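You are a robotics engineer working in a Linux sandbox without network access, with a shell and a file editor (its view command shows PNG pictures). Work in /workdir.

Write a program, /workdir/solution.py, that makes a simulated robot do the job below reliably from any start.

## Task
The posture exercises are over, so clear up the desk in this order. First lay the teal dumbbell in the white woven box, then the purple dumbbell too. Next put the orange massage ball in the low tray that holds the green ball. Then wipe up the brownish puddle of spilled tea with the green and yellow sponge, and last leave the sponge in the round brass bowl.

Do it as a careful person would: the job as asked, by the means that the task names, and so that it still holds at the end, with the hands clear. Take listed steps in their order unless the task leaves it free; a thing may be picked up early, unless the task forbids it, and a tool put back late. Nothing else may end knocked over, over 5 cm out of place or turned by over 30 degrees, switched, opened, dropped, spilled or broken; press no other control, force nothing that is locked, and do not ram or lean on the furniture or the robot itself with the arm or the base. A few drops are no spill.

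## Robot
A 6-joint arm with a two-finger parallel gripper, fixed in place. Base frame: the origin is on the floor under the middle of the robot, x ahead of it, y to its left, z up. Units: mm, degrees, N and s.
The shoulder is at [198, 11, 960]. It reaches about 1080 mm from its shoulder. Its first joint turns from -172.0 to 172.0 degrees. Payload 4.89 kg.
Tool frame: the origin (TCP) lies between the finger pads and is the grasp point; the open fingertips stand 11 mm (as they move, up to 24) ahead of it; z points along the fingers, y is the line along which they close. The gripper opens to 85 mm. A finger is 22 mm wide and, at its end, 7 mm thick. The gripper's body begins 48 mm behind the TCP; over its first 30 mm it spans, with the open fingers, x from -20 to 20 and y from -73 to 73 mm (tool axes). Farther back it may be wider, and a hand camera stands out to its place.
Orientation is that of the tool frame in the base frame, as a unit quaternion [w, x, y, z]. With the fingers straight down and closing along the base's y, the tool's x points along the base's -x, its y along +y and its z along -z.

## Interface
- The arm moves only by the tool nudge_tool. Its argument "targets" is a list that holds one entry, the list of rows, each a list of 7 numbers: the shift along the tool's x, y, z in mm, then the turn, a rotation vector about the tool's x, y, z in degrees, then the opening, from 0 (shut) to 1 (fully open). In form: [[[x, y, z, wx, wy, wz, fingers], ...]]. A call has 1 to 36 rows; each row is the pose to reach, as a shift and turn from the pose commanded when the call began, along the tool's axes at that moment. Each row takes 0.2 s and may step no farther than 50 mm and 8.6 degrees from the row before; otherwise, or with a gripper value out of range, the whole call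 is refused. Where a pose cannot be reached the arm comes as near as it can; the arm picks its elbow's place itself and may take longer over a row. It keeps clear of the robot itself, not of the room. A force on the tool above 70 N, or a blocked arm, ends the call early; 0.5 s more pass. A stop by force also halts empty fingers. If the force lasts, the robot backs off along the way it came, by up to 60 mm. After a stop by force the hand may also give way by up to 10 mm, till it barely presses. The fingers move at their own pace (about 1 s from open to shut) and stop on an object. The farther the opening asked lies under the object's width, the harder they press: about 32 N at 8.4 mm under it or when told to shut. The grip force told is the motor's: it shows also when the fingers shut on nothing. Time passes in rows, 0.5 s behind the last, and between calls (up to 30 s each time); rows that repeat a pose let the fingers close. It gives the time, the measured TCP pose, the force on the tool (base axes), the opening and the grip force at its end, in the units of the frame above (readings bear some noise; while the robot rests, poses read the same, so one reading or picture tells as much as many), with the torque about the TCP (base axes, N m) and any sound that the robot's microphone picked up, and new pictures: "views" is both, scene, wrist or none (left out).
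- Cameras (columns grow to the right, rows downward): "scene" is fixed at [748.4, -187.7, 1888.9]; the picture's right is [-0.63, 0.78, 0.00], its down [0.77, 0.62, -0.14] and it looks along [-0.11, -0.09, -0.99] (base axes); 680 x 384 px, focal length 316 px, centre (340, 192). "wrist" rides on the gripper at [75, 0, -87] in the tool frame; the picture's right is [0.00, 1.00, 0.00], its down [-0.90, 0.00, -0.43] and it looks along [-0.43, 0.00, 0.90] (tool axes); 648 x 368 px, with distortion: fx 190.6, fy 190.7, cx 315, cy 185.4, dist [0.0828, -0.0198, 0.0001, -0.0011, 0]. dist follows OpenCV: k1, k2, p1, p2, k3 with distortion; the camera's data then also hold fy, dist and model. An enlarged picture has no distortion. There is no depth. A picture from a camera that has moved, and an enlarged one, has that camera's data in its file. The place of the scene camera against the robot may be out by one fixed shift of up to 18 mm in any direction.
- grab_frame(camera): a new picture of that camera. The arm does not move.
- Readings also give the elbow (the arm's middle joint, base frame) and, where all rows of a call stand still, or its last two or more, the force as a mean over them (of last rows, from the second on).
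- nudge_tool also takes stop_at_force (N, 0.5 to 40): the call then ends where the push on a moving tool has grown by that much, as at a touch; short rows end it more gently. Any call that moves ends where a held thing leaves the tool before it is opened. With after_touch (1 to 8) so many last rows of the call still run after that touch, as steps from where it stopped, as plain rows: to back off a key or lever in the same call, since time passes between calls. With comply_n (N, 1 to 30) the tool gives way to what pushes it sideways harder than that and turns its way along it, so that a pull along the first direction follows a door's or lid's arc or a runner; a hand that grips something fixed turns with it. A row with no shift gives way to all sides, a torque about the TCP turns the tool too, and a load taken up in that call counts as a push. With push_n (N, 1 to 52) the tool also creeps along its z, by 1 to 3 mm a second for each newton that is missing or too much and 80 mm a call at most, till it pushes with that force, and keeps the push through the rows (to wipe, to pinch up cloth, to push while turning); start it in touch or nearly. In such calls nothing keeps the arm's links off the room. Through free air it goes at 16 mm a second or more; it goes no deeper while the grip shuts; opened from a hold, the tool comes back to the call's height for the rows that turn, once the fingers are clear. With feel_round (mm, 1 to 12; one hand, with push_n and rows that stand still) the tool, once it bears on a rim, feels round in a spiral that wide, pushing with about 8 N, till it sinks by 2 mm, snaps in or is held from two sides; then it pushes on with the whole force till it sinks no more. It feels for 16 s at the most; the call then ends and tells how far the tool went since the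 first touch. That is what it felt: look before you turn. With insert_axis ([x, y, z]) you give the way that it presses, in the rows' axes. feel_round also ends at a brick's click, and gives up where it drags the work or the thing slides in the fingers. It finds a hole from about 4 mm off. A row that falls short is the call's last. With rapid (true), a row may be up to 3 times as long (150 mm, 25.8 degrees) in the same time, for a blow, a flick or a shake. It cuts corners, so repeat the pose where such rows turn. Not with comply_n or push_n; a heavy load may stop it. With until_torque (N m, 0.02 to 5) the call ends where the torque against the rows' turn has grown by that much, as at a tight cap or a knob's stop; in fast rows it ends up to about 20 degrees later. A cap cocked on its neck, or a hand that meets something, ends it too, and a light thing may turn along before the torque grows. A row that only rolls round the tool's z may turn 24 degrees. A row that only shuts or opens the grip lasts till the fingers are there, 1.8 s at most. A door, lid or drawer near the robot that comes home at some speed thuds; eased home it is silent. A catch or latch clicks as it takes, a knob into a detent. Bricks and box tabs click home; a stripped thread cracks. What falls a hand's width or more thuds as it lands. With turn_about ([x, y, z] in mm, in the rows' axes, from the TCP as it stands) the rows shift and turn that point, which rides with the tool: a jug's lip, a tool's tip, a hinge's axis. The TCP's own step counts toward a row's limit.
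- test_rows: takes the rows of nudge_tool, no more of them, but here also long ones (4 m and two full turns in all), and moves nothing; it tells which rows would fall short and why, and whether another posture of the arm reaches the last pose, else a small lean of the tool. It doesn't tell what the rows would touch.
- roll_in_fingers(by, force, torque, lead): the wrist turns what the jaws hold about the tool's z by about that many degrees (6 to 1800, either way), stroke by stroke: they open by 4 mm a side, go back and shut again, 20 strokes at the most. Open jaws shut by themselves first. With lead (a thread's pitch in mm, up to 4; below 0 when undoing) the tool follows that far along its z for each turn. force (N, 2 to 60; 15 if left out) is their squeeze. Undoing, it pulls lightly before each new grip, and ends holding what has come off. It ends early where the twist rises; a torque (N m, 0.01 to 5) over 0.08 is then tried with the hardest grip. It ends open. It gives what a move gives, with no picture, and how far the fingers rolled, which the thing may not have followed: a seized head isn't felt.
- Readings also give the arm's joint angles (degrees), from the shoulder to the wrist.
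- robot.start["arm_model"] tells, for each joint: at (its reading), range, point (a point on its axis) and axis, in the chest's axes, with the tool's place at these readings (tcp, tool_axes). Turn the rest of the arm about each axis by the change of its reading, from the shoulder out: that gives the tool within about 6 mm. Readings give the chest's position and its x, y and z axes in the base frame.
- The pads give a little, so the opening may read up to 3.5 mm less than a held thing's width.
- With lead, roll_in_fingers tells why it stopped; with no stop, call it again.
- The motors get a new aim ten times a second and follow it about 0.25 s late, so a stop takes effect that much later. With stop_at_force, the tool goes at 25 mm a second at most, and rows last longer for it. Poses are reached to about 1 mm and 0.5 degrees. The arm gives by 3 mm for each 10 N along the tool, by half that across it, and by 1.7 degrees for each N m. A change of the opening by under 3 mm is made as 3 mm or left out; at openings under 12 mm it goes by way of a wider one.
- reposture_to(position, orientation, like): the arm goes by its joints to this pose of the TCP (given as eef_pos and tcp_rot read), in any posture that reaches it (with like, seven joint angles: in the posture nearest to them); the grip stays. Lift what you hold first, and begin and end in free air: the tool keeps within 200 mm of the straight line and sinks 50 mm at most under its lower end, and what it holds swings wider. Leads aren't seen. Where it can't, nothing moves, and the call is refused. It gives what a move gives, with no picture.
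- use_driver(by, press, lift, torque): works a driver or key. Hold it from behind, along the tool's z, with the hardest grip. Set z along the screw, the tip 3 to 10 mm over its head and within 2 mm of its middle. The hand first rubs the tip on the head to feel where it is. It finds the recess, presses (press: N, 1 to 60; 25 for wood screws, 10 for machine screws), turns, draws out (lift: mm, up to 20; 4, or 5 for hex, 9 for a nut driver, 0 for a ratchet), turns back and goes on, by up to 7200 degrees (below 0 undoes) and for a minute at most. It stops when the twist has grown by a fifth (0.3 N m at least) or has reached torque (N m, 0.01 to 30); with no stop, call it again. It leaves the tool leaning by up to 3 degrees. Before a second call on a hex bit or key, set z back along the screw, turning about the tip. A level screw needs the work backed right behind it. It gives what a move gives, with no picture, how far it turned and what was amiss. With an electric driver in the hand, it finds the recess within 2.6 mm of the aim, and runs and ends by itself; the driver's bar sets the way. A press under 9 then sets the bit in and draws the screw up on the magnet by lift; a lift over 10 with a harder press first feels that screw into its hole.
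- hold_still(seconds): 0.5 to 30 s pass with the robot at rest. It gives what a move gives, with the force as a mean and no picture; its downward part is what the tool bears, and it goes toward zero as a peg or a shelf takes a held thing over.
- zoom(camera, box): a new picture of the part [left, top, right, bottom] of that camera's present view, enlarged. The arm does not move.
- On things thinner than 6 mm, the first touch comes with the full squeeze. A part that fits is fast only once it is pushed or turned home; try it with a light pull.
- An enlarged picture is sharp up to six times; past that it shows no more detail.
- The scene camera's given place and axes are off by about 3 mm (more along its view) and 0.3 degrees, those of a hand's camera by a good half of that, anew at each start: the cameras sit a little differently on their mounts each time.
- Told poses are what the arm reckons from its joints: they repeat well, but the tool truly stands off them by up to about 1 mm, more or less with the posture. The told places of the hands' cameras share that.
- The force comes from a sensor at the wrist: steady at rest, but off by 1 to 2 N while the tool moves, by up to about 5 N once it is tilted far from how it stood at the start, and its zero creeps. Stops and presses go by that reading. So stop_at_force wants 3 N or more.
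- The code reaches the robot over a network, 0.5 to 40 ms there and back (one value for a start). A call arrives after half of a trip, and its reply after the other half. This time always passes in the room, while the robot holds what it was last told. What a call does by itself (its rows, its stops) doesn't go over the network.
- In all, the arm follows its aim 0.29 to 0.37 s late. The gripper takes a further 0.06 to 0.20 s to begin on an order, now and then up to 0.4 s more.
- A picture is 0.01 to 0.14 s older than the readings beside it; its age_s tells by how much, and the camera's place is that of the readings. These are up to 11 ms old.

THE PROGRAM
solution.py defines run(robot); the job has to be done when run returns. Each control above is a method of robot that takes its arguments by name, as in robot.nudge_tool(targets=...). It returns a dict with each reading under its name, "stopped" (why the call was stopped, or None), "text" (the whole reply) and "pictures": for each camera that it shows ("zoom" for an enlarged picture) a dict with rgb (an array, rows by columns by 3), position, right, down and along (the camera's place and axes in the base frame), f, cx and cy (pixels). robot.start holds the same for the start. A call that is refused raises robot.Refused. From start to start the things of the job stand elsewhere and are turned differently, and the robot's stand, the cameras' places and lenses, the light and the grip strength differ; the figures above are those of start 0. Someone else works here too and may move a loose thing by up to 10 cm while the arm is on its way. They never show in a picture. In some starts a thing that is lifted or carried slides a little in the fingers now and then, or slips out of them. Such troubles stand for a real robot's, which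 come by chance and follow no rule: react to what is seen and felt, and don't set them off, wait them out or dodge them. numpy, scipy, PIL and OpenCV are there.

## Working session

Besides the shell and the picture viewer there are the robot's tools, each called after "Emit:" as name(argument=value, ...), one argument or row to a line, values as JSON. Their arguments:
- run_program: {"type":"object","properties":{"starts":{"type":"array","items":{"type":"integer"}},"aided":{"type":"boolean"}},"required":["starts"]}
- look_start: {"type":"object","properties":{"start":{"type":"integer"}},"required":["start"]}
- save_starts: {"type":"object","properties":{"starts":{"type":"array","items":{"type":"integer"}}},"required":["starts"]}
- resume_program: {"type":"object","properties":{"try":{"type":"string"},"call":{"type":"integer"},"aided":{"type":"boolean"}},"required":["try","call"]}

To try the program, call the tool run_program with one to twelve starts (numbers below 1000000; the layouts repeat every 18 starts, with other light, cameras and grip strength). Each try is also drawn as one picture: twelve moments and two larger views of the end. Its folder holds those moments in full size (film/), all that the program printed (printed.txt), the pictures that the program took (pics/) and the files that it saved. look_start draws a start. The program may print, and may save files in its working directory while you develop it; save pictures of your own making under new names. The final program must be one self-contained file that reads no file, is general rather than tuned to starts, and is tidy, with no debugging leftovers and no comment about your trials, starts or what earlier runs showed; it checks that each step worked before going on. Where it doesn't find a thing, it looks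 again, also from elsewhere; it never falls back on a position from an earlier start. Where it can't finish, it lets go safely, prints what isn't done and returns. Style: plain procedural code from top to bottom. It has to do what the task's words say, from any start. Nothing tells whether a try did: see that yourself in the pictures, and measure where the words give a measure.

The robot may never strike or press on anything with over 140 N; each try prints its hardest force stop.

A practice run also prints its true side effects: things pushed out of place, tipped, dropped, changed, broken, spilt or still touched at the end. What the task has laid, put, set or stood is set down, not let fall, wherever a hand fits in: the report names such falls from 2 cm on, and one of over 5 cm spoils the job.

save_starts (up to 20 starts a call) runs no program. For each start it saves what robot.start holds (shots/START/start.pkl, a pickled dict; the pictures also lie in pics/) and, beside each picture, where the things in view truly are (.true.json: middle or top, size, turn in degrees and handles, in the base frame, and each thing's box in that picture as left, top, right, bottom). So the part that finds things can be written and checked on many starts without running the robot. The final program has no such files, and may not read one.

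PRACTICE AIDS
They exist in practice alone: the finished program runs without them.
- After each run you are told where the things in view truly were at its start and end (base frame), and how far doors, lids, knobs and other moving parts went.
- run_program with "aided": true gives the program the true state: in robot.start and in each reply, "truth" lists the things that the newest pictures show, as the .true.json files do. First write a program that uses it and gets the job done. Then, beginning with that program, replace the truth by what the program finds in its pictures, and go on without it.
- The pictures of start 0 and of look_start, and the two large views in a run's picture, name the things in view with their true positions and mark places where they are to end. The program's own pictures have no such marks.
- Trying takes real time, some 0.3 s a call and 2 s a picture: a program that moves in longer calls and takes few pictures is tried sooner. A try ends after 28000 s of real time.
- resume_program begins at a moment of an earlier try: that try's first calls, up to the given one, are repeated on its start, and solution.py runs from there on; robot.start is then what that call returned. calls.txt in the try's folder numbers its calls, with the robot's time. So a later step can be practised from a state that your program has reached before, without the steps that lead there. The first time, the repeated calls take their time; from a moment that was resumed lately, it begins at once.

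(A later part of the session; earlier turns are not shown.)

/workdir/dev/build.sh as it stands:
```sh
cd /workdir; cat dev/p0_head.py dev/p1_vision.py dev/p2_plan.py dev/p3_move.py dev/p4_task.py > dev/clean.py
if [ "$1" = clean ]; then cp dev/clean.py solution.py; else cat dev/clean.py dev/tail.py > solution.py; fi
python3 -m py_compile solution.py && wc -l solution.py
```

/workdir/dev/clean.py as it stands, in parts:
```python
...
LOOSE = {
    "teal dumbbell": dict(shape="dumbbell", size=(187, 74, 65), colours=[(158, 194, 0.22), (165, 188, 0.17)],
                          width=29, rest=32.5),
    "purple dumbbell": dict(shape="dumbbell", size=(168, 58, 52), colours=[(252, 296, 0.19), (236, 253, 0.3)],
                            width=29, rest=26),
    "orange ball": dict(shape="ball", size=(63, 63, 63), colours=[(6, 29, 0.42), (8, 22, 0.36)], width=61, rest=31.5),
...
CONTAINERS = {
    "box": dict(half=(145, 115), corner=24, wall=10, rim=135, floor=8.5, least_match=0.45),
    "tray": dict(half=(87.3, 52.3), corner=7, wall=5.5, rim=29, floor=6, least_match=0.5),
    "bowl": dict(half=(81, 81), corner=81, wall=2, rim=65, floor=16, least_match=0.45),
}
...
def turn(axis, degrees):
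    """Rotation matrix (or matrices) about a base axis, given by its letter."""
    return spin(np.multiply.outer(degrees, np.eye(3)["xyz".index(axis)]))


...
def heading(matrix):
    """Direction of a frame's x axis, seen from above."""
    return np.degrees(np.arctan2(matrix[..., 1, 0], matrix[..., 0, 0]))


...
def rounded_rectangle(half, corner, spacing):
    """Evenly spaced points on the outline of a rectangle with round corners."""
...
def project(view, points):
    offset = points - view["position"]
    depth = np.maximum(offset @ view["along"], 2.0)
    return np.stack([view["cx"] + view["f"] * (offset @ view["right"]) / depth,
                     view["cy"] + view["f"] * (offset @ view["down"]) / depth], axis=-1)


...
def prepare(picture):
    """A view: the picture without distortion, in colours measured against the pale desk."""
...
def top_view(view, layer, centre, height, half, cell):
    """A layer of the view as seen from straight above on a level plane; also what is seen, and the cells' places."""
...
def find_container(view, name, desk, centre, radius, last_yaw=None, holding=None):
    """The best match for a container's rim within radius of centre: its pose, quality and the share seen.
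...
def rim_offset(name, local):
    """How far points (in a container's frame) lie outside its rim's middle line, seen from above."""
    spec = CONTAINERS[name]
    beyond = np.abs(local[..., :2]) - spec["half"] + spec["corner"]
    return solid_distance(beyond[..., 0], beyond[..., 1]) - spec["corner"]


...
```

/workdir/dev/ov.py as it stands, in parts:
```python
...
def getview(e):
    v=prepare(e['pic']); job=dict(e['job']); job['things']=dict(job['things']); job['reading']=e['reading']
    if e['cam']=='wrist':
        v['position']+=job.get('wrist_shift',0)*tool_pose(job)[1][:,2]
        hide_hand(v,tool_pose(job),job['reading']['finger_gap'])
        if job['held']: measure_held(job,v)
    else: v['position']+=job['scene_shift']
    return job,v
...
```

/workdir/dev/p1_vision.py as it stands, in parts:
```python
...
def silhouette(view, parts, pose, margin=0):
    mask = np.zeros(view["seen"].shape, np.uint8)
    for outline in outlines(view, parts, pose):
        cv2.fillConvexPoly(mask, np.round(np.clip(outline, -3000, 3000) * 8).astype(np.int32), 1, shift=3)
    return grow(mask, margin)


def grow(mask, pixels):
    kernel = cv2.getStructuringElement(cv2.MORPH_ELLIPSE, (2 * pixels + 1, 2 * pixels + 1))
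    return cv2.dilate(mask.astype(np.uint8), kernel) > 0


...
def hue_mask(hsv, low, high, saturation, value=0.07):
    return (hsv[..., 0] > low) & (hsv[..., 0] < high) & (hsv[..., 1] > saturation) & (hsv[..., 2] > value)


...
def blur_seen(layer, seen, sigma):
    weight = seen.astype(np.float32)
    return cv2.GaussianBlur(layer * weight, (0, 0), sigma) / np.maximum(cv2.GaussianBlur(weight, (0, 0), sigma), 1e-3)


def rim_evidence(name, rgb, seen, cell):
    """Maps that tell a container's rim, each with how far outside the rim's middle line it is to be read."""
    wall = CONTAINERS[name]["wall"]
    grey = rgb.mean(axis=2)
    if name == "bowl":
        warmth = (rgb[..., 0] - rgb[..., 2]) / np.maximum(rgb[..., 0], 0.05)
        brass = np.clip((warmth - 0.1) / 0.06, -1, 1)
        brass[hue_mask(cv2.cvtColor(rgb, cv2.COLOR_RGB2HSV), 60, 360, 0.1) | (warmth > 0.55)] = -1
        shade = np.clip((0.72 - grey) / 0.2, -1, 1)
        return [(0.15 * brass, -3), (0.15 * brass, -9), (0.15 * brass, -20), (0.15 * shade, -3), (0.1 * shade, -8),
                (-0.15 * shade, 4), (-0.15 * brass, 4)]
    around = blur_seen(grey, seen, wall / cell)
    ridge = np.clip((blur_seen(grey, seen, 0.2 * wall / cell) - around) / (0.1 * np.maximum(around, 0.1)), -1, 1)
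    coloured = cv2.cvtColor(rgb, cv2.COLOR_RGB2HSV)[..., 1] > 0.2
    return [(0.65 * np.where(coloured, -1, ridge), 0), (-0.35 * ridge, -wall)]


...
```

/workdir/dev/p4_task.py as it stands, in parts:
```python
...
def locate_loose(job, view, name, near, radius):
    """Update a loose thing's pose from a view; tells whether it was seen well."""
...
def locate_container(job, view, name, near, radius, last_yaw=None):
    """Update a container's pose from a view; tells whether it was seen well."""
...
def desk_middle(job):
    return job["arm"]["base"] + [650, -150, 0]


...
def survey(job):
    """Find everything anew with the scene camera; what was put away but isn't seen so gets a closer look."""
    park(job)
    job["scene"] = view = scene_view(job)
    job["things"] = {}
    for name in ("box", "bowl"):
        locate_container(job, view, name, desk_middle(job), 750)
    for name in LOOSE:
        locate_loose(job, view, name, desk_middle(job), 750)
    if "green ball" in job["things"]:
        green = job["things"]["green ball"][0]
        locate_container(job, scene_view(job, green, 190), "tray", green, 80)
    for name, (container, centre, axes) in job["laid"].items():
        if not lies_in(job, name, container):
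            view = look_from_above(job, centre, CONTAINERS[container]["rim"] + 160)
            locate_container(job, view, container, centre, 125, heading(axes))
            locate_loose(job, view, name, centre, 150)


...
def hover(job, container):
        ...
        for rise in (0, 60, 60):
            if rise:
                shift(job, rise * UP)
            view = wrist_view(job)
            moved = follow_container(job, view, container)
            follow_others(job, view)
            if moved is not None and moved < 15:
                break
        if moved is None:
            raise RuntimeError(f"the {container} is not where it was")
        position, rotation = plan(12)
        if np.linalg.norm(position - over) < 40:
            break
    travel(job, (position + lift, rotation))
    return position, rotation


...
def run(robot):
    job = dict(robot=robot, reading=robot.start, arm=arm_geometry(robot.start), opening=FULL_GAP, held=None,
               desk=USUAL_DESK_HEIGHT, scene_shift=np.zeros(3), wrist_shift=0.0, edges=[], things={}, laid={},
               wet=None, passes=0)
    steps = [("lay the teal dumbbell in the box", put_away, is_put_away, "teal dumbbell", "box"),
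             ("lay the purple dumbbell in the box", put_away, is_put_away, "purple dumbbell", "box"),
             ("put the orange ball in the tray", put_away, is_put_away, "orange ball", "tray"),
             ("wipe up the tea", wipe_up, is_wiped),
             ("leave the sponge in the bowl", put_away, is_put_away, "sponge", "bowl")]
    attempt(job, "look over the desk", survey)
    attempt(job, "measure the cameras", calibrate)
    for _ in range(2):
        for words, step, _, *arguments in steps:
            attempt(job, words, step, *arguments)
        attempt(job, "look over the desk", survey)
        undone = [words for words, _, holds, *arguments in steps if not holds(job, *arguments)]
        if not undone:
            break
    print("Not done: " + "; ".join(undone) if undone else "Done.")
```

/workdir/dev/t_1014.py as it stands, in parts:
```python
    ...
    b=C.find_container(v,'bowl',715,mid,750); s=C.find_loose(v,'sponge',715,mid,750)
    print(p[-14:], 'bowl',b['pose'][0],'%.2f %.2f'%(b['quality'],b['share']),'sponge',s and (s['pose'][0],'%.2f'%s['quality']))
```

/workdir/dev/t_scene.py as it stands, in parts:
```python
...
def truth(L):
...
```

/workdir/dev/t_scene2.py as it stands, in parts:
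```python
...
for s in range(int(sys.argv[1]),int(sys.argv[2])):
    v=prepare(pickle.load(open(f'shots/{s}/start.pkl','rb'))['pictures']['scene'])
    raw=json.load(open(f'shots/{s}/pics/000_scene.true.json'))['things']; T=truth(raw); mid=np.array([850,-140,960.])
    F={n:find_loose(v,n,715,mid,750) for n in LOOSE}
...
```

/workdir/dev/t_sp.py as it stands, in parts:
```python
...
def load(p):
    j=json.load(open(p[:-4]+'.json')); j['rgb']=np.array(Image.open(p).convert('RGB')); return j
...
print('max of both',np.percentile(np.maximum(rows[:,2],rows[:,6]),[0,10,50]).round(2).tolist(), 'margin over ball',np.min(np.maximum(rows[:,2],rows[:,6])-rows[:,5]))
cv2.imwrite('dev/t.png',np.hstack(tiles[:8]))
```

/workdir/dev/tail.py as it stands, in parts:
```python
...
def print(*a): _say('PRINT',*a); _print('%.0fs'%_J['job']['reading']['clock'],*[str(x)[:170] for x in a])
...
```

```bash
cd /workdir; cat > dev/t_fp.py <<'E'
import sys,pickle,json
sys.path.insert(0,'dev'); from t_scene import *
ims=[]
for s in map(int,sys.argv[2:]):
    n=sys.argv[1]
    v=prepare(pickle.load(open(f'shots/{s}/start.pkl','rb'))['pictures']['scene'])
    T=truth(json.load(open(f'shots/{s}/pics/000_scene.true.json'))['things']); mid=np.array([850,-140,960.])
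    im=np.clip(v['rgb'][...,::-1]*215,0,255).astype('u1').copy()
    for f,col in ((find_container(v,n,715,mid,750),(0,0,255)),(find_container(v,n,715,T[n][0],30),(0,200,0))):
        print(s,f['pose'][0],'%.2f %.2f'%(f['quality'],f['share']))
        L=rounded_rectangle(CONTAINERS[n]['half'],CONTAINERS[n]['corner'],20); P=f['pose'][0]+np.c_[L,np.full(len(L),CONTAINERS[n]['rim'])]@f['pose'][1].T
        for u in project(v,P): cv2.circle(im,tuple(u.round().astype(int)),1,col,-1)
    cv2.putText(im,str(s),(5,20),0,.6,(0,0,255),2); ims.append(cv2.resize(im,(680,384)))
cv2.imwrite('dev/t.png',np.vstack([np.hstack(ims[i:i+2]) for i in range(0,len(ims),2)]))
E
python3 dev/t_fp.py box 222 268 262 227
```

```text
222 [721.  371.7 715. ] 0.72 0.62
222 [ 622.5 -552.5  715. ] 0.52 1.00
268 [692.7 362.8 715. ] 0.80 0.65
268 [ 625.2 -536.7  715. ] 0.54 1.00
262 [ 923.  -674.8  715. ] 0.49 1.00
262 [ 667.5 -720.9  715. ] 0.46 1.00
227 [ 670.  -542.5  715. ] 0.45 1.00
227 [ 670.  -542.5  715. ] 0.45 1.00
```

View /workdir/dev/t.png

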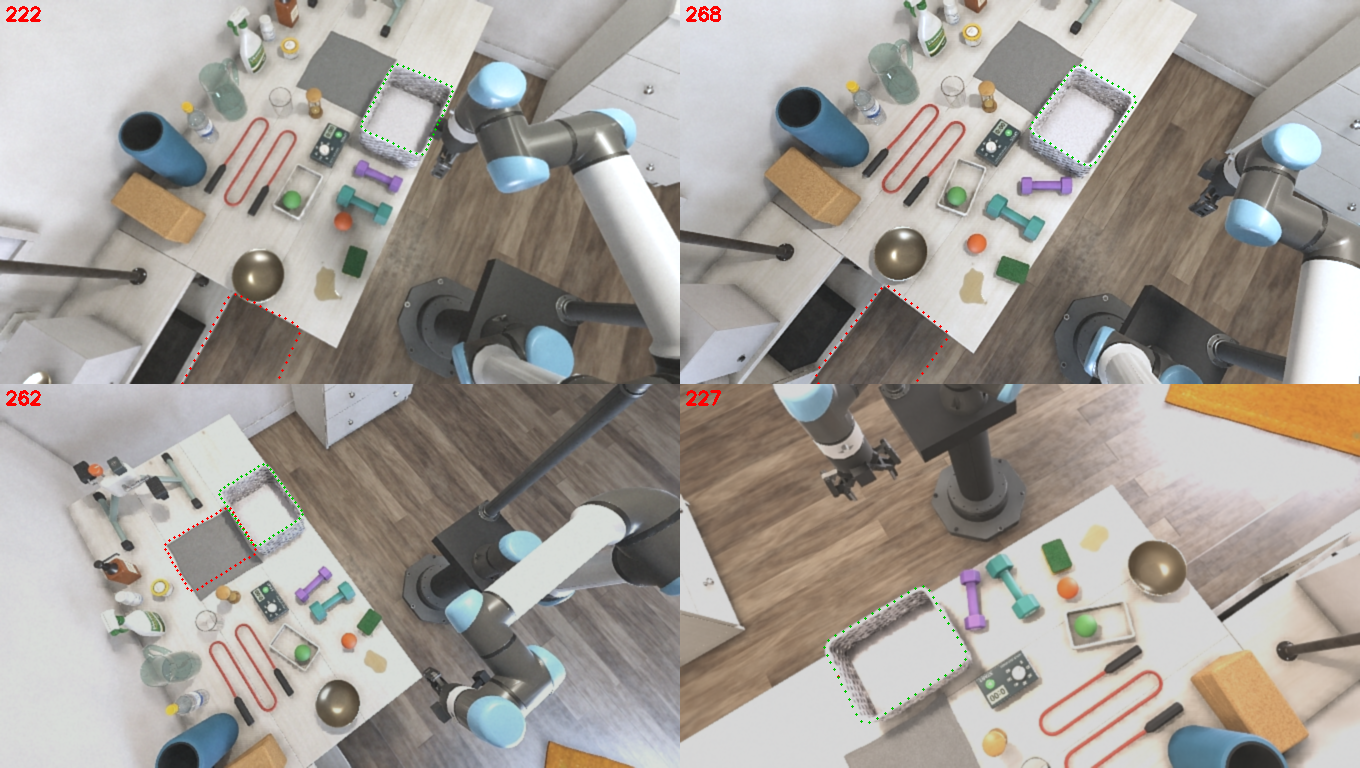

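```bash
cd /workdir; python3 -c "
from PIL import Image; import glob
for d in sorted(glob.glob('runs/020*'))[:4]: print(Image.open(d+'/pics/003_zoom.png').size,Image.open(d+'/pics/002_scene.png').size)"
cat > dev/t_inside.py <<'E'
import sys,pickle,json,glob
sys.path.insert(0,'dev'); from t_scene import *
import ov
def inside(v,p,yaw):
    rgb,seen,pl=top_view(v,v['rgb'],p,715+132,170,2.5); hsv=cv2.cvtColor(rgb,cv2.COLOR_RGB2HSV)
    loc=(pl-p[:2])@turn('z',yaw)[:2,:2]; o=rim_offset('box',loc); r=[]
    for a,b in ((-20,-5),(-45,-25),(-80,-50),(-120,-80)):
        m=(o>a)&(o<b)&seen&(hsv[...,1]<.2)
        r.append(np.percentile(rgb.mean(2)[m],[25,50]) if m.sum()>20 else [np.nan]*2)
    return np.ravel(r)
A=[]
for s in list(range(38))+list(range(200,280)):
    v=prepare(pickle.load(open(f'shots/{s}/start.pkl','rb'))['pictures']['scene']); T=truth(json.load(open(f'shots/{s}/pics/000_scene.true.json'))['things'])
    if 'box' in T: A.append(inside(v,T['box'][0],T['box'][1]))
    if s in (222,268,262):
        f=find_container(v,'box',715,np.array([850,-140,960.]),750); print(s,'false',inside(v,f['pose'][0],heading(f['pose'][1])).round(2).tolist())
np.set_printoptions(precision=2)
print('empty\n',np.nanpercentile(A,[0,5,50],axis=0))
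B=[];W=[]
for d in glob.glob('runs/01[256]_*'):
    V=pickle.load(open(d+'/views.pkl','rb')); e=[e for e in V if e['cam']=='scene' and e['pic']['rgb'].shape[1]>e['pic']['rgb'].shape[0]*1.3][-1]
    job,v=ov.getview(e); B.append(inside(v,e['T']['box'][0],e['T']['box'][1]))
    for e in V:
        if e['cam']=='wrist' and not e['job']['held'] and np.linalg.norm(np.array(e['pic']['position'][:2])-e['T']['box'][0][:2])<250 and e['pic']['position'][2]>1000:
            job,v=ov.getview(e); W.append(inside(v,e['T']['box'][0],e['T']['box'][1]))
print('full\n',np.nanpercentile(B,[0,5,50],axis=0)); print('wrist',len(W),'\n',np.nanpercentile(W,[0,5,50],axis=0))
E
python3 dev/t_inside.py
```

```text
(680, 384) (680, 384)
222 false [0.37, 0.41, 0.37, 0.41, 0.39, 0.42, 0.39, 0.41]
262 false [0.62, 0.65, 0.63, 0.64, 0.65, 0.66, 0.65, 0.66]
268 false [0.33, 0.38, 0.34, 0.39, 0.36, 0.41, 0.38, 0.4]
empty
 [[0.52 0.73 0.45 0.64 0.48 0.67 0.88 0.95]
 [0.56 0.81 0.48 0.69 0.54 0.84 0.96 1.  ]
 [0.71 0.92 0.57 0.8  0.91 1.04 1.05 1.06]]
full
 [[0.64 0.69 0.3  0.54  nan  nan  nan  nan]
 [0.64 0.71 0.31 0.55  nan  nan  nan  nan]
 [0.72 0.83 0.77 0.8   nan  nan  nan  nan]]
wrist 72 
 [[0.44 0.55 0.33 0.45 0.37 0.53 0.34 0.49]
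 [0.45 0.56 0.36 0.49 0.39 0.55 0.37 0.52]
 [0.49 0.6  0.41 0.53 0.49 0.63 0.61 0.81]]Traceback (most recent call last):
  File "<string>", line 3, in <module>
    for d in sorted(glob.glob('runs/020*'))[:4]: print(Image.open(d+'/pics/003_zoom.png').size,Image.open(d+'/pics/002_scene.png').size)
                                                       ~~~~~~~~~~^^^^^^^^^^^^^^^^^^^^^^^^
    fp = builtins.open(filename, "rb")
FileNotFoundError: [Errno 2] No such file or directory: 'runs/020_start1013/pics/003_zoom.png'
numpy/lib/_nanfunctions_impl.py:1617: RuntimeWarning: All-NaN slice encountered
  return fnb._ureduce(a,
```

```bash
cd /workdir; python3 - <<'E'
s=open('dev/p1_vision.py').read()
s=s.replace('''def rim_evidence(name, rgb, seen, cell):
    """Maps that tell a container's rim, each with how far outside the rim's middle line it is to be read."""
    wall = CONTAINERS[name]["wall"]
    grey = rgb.mean(axis=2)
''','''def rim_evidence(name, rgb, seen, cell, first_sight):
    """Maps that tell a container's rim, each with how far outside the rim's middle line it is to be read."""
    wall = CONTAINERS[name]["wall"]
    grey, hsv = rgb.mean(axis=2), cv2.cvtColor(rgb, cv2.COLOR_RGB2HSV)
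''')
s=s.replace('''brass[hue_mask(cv2.cvtColor(rgb, cv2.COLOR_RGB2HSV), 60, 360, 0.1) | (warmth > 0.55)] = -1''','''brass[hue_mask(hsv, 60, 360, 0.1) | (warmth > 0.55)] = -1''')
s=s.replace('''    coloured = cv2.cvtColor(rgb, cv2.COLOR_RGB2HSV)[..., 1] > 0.2
    return [(0.65 * np.where(coloured, -1, ridge), 0), (-0.35 * ridge, -wall)]
''','''    maps = [(0.65 * np.where(hsv[..., 1] > 0.2, -1, ridge), 0), (-0.35 * ridge, -wall)]
    if name == "box" and first_sight:
        # The outline of any dark patch looks like a rim, but the box is pale inside, save for the dumbbells.
        dark = np.clip((0.8 - grey) / 0.15, 0, 1) * ~grow(hue_mask(hsv, 150, 300, 0.17), round(12 / cell))
        maps.append((-0.5 * dark, -90))
    return maps
''')
s=s.replace("rim_evidence(name, rgb, seen, cell):\n        line","rim_evidence(name, rgb, seen, cell, last_yaw is None):\n        line")
open('dev/p1_vision.py','w').write(s)
E
sh dev/build.sh clean; cat > dev/t_margin.py <<'E'
import sys,pickle,json,glob
sys.path.insert(0,'dev'); from t_scene import *
import ov
n=sys.argv[1]; mid=np.array([850,-140,960.]); R=[]
def views():
    if 'shots' in sys.argv:
        for s in list(range(38))+list(range(200,280)):
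            yield s,prepare(pickle.load(open(f'shots/{s}/start.pkl','rb'))['pictures']['scene']),truth(json.load(open(f'shots/{s}/pics/000_scene.true.json'))['things'])
    if 'ends' in sys.argv:
        for d in sorted(glob.glob('runs/01[256]_*')):
            e=[e for e in pickle.load(open(d+'/views.pkl','rb')) if e['cam']=='scene'][-2]; yield d,ov.getview(e)[1],e['T']
for s,v,T in views():
    if n not in T: continue
    t=find_container(v,n,715,T[n][0],30); w=find_container(v,n,715,mid,750)
    L=rounded_rectangle(np.add(CONTAINERS[n]['half'],-20),30,20); P=np.vstack([np.c_[L,np.full(len(L),z)] for z in (0,CONTAINERS[n]['rim'])])
    v['seen']=v['seen']&~silhouette(v,[P],t['pose'],8)
    f=find_container(v,n,715,mid,750); R.append((t['quality'],f['quality']))
    ok=np.linalg.norm(w['pose'][0]-t['pose'][0])<10
    if not ok or t['quality']-f['quality']<0.1 or t['quality']<0.5: print(s,'OK' if ok else 'WRONG','true %.2f false %.2f share %.2f'%(t['quality'],f['quality'],f['share']),f['pose'][0])
R=np.array(R); print(n,len(R),'true',np.percentile(R[:,0],[0,5,50]).round(2).tolist(),'false',np.percentile(R[:,1],[50,95,100]).round(2).tolist())
E
(timeout 570 python3 dev/t_margin.py box shots > /tmp/a.txt 2>&1 & (timeout 300 python3 dev/t_margin.py box ends; timeout 270 python3 dev/t_margin.py bowl shots ends) > /tmp/b.txt 2>&1; wait); cat /tmp/a.txt /tmp/b.txt
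```

```text
1440 solution.py
15 OK true 0.69 false 0.65 share 0.34 [635. 405. 715.]
19 OK true 0.61 false 0.60 share 0.45 [1144.5  262.7  715. ]
20 OK true 0.61 false 0.69 share 0.39 [760.1 335.3 715. ]
24 OK true 0.67 false 0.61 share 0.43 [1150.  -159.9  715. ]
29 OK true 0.65 false 0.63 share 0.38 [1007.5  355.3  715. ]
30 OK true 0.51 false 0.43 share 0.33 [1202.   326.5  715. ]
205 OK true 0.59 false 0.50 share 0.53 [ 718.8 -475.1  715. ]
207 OK true 0.53 false 0.65 share 0.33 [952.5 340.  715. ]
208 OK true 0.76 false 0.76 share 0.35 [1090.1 -209.4  715. ]
209 OK true 0.41 false 0.52 share 0.38 [905.2 376.6 715. ]
217 OK true 0.70 false 0.73 share 0.34 [1197.5 -212.5  715. ]
218 OK true 0.63 false 0.58 share 0.36 [769.5 363.7 715. ]
221 OK true 0.74 false 0.67 share 0.35 [1085.  -147.5  715. ]
222 OK true 0.48 false 0.40 share 0.52 [ 653.3 -467.3  715. ]
225 OK true 0.65 false 0.66 share 0.36 [1200.  -177.5  715. ]
227 OK true 0.45 false 0.40 share 0.58 [ 735.  -517.3  715. ]
232 OK true 0.68 false 0.77 share 0.34 [1063.9 -154.5  715. ]
237 OK true 0.66 false 0.56 share 0.54 [ 683.7 -505.3  715. ]
239 OK true 0.68 false 0.73 share 0.30 [1086.9  386.4  715. ]
240 OK true 0.60 false 0.53 share 0.41 [1156.3 -164.1  715. ]
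241 OK true 0.70 false 0.62 share 0.57 [ 617.5 -507.7  715. ]
243 OK true 0.65 false 0.67 share 0.41 [1092.5 -171.4  715. ]
255 OK true 0.78 false 0.69 share 0.40 [1136.8 -165.2  715. ]
259 OK true 0.56 false 0.48 share 0.45 [1260.4 -145.7  715. ]
262 OK true 0.46 false 0.50 share 0.30 [977.5 302.6 715. ]
263 OK true 0.73 false 0.72 share 0.36 [1100.8 -156.4  715. ]
266 OK true 0.75 false 0.72 share 0.31 [1161.1  320.7  715. ]
268 OK true 0.54 false 0.46 share 0.52 [ 648.8 -465.9  715. ]
272 OK true 0.59 false 0.53 share 0.47 [1088.5 -170.6  715. ]
273 OK true 0.56 false 0.61 share 0.48 [1100.  -152.4  715. ]
274 OK true 0.60 false 0.64 share 0.37 [1165.8  -91.3  715. ]
275 OK true 0.70 false 0.68 share 0.38 [1048.1 -154.2  715. ]
box 118 true [0.41, 0.54, 0.71] false [0.5, 0.69, 0.77]
runs/012_start19 OK true 0.69 false 0.60 share 0.45 [1135.5  265.2  715. ]
runs/012_start20 OK true 0.71 false 0.69 share 0.39 [756.1 338.4 715. ]
runs/012_start29 OK true 0.71 false 0.64 share 0.42 [1093.5 -176.2  715. ]
runs/016_start44 OK true 0.66 false 0.64 share 0.41 [1123.1  346.2  715. ]
runs/016_start50 OK true 0.54 false 0.73 share 0.37 [882.5 337.5 715. ]
box 36 true [0.54, 0.65, 0.76] false [0.49, 0.69, 0.73]
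8 OK true 0.65 false 0.59 share 0.86 [867.7 315.  715. ]
23 OK true 0.56 false 0.50 share 0.87 [ 327.6 -675.9  715. ]
26 OK true 0.58 false 0.51 share 0.89 [ 466.4 -655.3  715. ]
35 OK true 0.64 false 0.54 share 0.88 [ 520.2 -825.1  715. ]
210 OK true 0.52 false 0.45 share 1.00 [ 509.3 -276.7  715. ]
213 OK true 0.50 false 0.44 share 1.00 [ 449.8 -196.9  715. ]
218 OK true 0.51 false 0.49 share 1.00 [ 487.1 -790.   715. ]
231 OK true 0.56 false 0.51 share 0.88 [ 467.6 -672.9  715. ]
241 OK true 0.56 false 0.53 share 0.77 [428.4 -75.3 715. ]
246 OK true 0.49 false 0.51 share 0.88 [ 503.2 -671.1  715. ]
251 OK true 0.57 false 0.50 share 0.88 [ 512.5 -655.5  715. ]
278 OK true 0.60 false 0.53 share 0.88 [ 461.7 -679.2  715. ]
bowl 154 true [0.49, 0.57, 0.71] false [0.48, 0.53, 0.59]
```

```bash
cd /workdir; cat > dev/t_fp2.py <<'E'
import sys,pickle,json
sys.path.insert(0,'dev'); from t_scene import *
ims=[]; n=sys.argv[1]
for s in map(int,sys.argv[2:]):
    v=prepare(pickle.load(open(f'shots/{s}/start.pkl','rb'))['pictures']['scene'])
    T=truth(json.load(open(f'shots/{s}/pics/000_scene.true.json'))['things']); mid=np.array([850,-140,960.])
    t=find_container(v,n,715,T[n][0],30); w=dict(v)
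    L=rounded_rectangle(np.add(CONTAINERS[n]['half'],-20),30,20); P=np.vstack([np.c_[L,np.full(len(L),z)] for z in (0,CONTAINERS[n]['rim'])])
    w['seen']=v['seen']&~silhouette(v,[P],t['pose'],8); f=find_container(w,n,715,mid,750); col=[]
    for g in (t,f):
        rgb,seen,pl=top_view(v,v['rgb'],g['pose'][0],715+65,130,1.5); im=np.clip(rgb[...,::-1]*215,0,255).astype('u1').copy()
        for u in (rounded_rectangle(CONTAINERS[n]['half'],CONTAINERS[n]['corner'],20)+130)/1.5: cv2.circle(im,tuple(u.round().astype(int)),1,(0,0,255),-1)
        cv2.putText(im,'%d %.2f'%(s,g['quality']),(5,20),0,.6,(255,0,0),2); col.append(im)
    ims.append(np.vstack(col))
cv2.imwrite('dev/t.png',np.hstack(ims))
E
python3 dev/t_fp2.py bowl 8 210 213 218 241 246 35
```

```text
(no output)
```

View /workdir/dev/t.png

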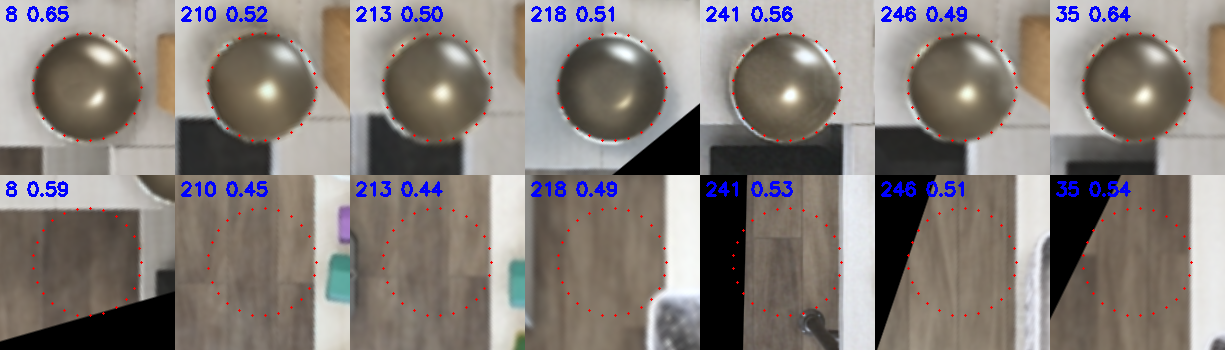

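```bash
cd /workdir; python3 - <<'E'
s=open('dev/p1_vision.py').read()
old=s[s.index('        return [(0.15 * brass, -3)'):s.index('    around = blur_seen(grey')]
s=s.replace(old,'''        maps = [(0.15 * brass, -3), (0.15 * brass, -9), (0.15 * brass, -20), (0.15 * shade, -3), (0.1 * shade, -8),
                (-0.15 * shade, 4), (-0.15 * brass, 4)]
        if first_sight:
            # Wood is brown like brass, but does not end at the rim.
            maps.append((-0.3 * np.maximum(np.minimum(brass, shade), 0), 14))
        return maps
''')
open('dev/p1_vision.py','w').write(s)
s=open('dev/p4_task.py').read()
s=s.replace('''    for name in ("box", "bowl"):
        locate_container(job, view, name, desk_middle(job), 750)
    for name in LOOSE:
        locate_loose(job, view, name, desk_middle(job), 750)
    if "green ball" in job["things"]:
''','''    for name in ("box", "bowl"):
        if name not in job["doubted"]:
            locate_container(job, view, name, desk_middle(job), 750)
    for name in LOOSE:
        locate_loose(job, view, name, desk_middle(job), 750)
    if "green ball" in job["things"] and "tray" not in job["doubted"]:
''')
s=s.replace('''        if moved is None:
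            raise RuntimeError(f"the {container} is not where it was")
''','''        if moved is None:
            # Next time the other camera is to find it.
            job["doubted"] ^= {container}
            raise RuntimeError(f"the {container} is not where it was")
''')
s=s.replace("               wet=None, passes=0)","               doubted=set(), wet=None, passes=0)")
open('dev/p4_task.py','w').write(s)
E
sh dev/build.sh clean; grep -h "#[23]  cont tray" runs/01[0-6]_*/log.txt | awk '{print $6}' | sort -n | head -8 | tr '\n' ' '; echo
cat > dev/t_hand.py <<'E'
import sys,pickle,glob
sys.path.insert(0,'dev'); from ov import *
np.set_printoptions(precision=0,suppress=True)
n=sys.argv[1]; Tq=[];Fq=[]
for d in sorted(glob.glob('runs/016_*')+glob.glob('runs/021_*')+glob.glob('runs/014_start16')):
    last=None
    for e in pickle.load(open(d+'/views.pkl','rb')):
        if e['cam']!='wrist' or e['job']['held'] or e['pic']['position'][2]<1015: continue
        if last is not None and np.linalg.norm(last-e['pic']['position'])<30: continue
        last=np.array(e['pic']['position']); job,v=getview(e); f=find_container(v,n,715,v['position'],400)
        if not f or f['share']<.35: continue
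        err=np.linalg.norm(f['pose'][0][:2]-e['T'][n][0][:2])
        (Tq if err<25 else Fq).append(f['quality'])
        if err>25 and f['quality']>.45: print(d,e['call'],'FALSE q %.2f s %.2f err %.0f'%(f['quality'],f['share'],err),f['pose'][0])
print(n,'true',len(Tq),np.percentile(Tq,[0,10,50]).round(2).tolist(),'false',len(Fq),np.percentile(Fq,[50,90,100]).round(2).tolist())
E
(timeout 570 python3 dev/t_hand.py box > /tmp/a.txt 2>&1 & (timeout 300 python3 dev/t_margin.py bowl shots ends; timeout 270 python3 dev/t_hand.py bowl) > /tmp/b.txt 2>&1; wait); cat /tmp/a.txt /tmp/b.txt
```

```text
1447 solution.py
0.75 0.78 0.78 0.78 0.79 0.80 0.80 0.81 
runs/014_start16 66 FALSE q 0.51 s 0.59 err 904 [709. 350. 715.]
runs/014_start16 72 FALSE q 0.88 s 0.36 err 891 [691. 338. 715.]
runs/014_start16 83 FALSE q 0.53 s 0.57 err 905 [709. 351. 715.]
runs/014_start16 89 FALSE q 0.87 s 0.36 err 891 [690. 339. 715.]
runs/014_start16 100 FALSE q 0.49 s 0.59 err 904 [710. 350. 715.]
runs/014_start16 106 FALSE q 0.90 s 0.36 err 891 [691. 338. 715.]
runs/014_start16 117 FALSE q 0.51 s 0.59 err 905 [710. 351. 715.]
runs/014_start16 123 FALSE q 0.87 s 0.37 err 891 [691. 338. 715.]
runs/014_start16 229 FALSE q 0.52 s 0.58 err 904 [710. 350. 715.]
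runs/014_start16 235 FALSE q 0.88 s 0.36 err 891 [692. 338. 715.]
runs/014_start16 246 FALSE q 0.49 s 0.59 err 905 [710. 350. 715.]
runs/014_start16 252 FALSE q 0.90 s 0.35 err 891 [691. 338. 715.]
runs/014_start16 263 FALSE q 0.51 s 0.59 err 904 [711. 349. 715.]
runs/014_start16 269 FALSE q 0.88 s 0.36 err 890 [691. 338. 715.]
runs/014_start16 280 FALSE q 0.48 s 0.60 err 905 [708. 350. 715.]
runs/014_start16 286 FALSE q 0.89 s 0.36 err 890 [690. 337. 715.]
runs/016_start43 5 FALSE q 0.47 s 0.62 err 106 [ 694. -447.  715.]
runs/016_start44 5 FALSE q 0.54 s 0.42 err 48 [ 636. -516.  715.]
runs/016_start47 5 FALSE q 0.52 s 0.44 err 263 [ 927. -494.  715.]
runs/016_start48 5 FALSE q 0.50 s 0.44 err 261 [ 977. -506.  715.]
runs/016_start53 5 FALSE q 0.53 s 0.52 err 115 [ 749. -439.  715.]
runs/021_start12 5 FALSE q 0.45 s 0.61 err 114 [ 771. -448.  715.]
runs/021_start12 148 FALSE q 0.65 s 0.39 err 919 [913. 348. 715.]
runs/021_start17 5 FALSE q 0.72 s 0.37 err 45 [ 687. -520.  715.]
runs/021_start17 156 FALSE q 0.64 s 0.37 err 920 [916. 349. 715.]
box true 71 [0.49, 0.52, 0.79] false 28 [0.52, 0.88, 0.9]
210 OK true 0.47 false 0.37 share 0.79 [ 510. -600.  715.]
213 OK true 0.48 false 0.37 share 0.88 [ 450.7 -542.5  715. ]
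246 OK true 0.46 false 0.38 share 1.00 [1404.6  145.7  715. ]
bowl 154 true [0.46, 0.56, 0.7] false [0.39, 0.53, 0.55]
runs/014_start16 68 FALSE q 0.48 s 0.69 err 1014 [ 215. -663.  715.]
runs/014_start16 70 FALSE q 0.54 s 0.36 err 27 [825. 114. 715.]
runs/014_start16 85 FALSE q 0.48 s 0.69 err 1017 [ 211. -663.  715.]
runs/014_start16 87 FALSE q 0.55 s 0.35 err 26 [826. 114. 715.]
runs/014_start16 102 FALSE q 0.48 s 0.71 err 1018 [ 206. -660.  715.]
runs/014_start16 104 FALSE q 0.54 s 0.38 err 27 [825. 114. 715.]
runs/014_start16 119 FALSE q 0.48 s 0.68 err 1013 [ 217. -663.  715.]
runs/014_start16 121 FALSE q 0.50 s 0.37 err 27 [825. 114. 715.]
runs/014_start16 231 FALSE q 0.49 s 0.69 err 1016 [ 209. -660.  715.]
runs/014_start16 233 FALSE q 0.54 s 0.36 err 26 [827. 114. 715.]
runs/014_start16 248 FALSE q 0.48 s 0.70 err 1017 [ 208. -661.  715.]
runs/014_start16 250 FALSE q 0.54 s 0.38 err 26 [827. 114. 715.]
runs/014_start16 265 FALSE q 0.48 s 0.69 err 1018 [ 208. -662.  715.]
runs/014_start16 267 FALSE q 0.55 s 0.36 err 26 [827. 114. 715.]
runs/014_start16 282 FALSE q 0.47 s 0.71 err 1020 [ 207. -663.  715.]
runs/016_start43 26 FALSE q 0.49 s 0.36 err 1060 [ 472. -788.  715.]
runs/016_start43 52 FALSE q 0.56 s 0.57 err 1045 [ 471. -771.  715.]
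runs/016_start44 45 FALSE q 0.52 s 0.60 err 1066 [ 475. -773.  715.]
runs/016_start46 27 FALSE q 0.64 s 0.37 err 866 [ 420. -669.  715.]
runs/016_start47 45 FALSE q 0.49 s 0.57 err 1027 [ 475. -791.  715.]
runs/016_start49 48 FALSE q 0.66 s 0.37 err 929 [ 410. -689.  715.]
runs/016_start53 45 FALSE q 0.49 s 0.36 err 1091 [ 520. -800.  715.]
runs/021_start10 27 FALSE q 0.60 s 0.39 err 861 [ 425. -666.  715.]
runs/021_start1014 5 FALSE q 0.51 s 0.53 err 661 [ 435. -381.  715.]
runs/021_start12 5 FALSE q 0.58 s 0.37 err 741 [ 543. -369.  715.]
runs/021_start17 45 FALSE q 0.49 s 0.37 err 1092 [ 522. -802.  715.]
bowl true 41 [0.33, 0.5, 0.67] false 53 [0.44, 0.55, 0.66]
```

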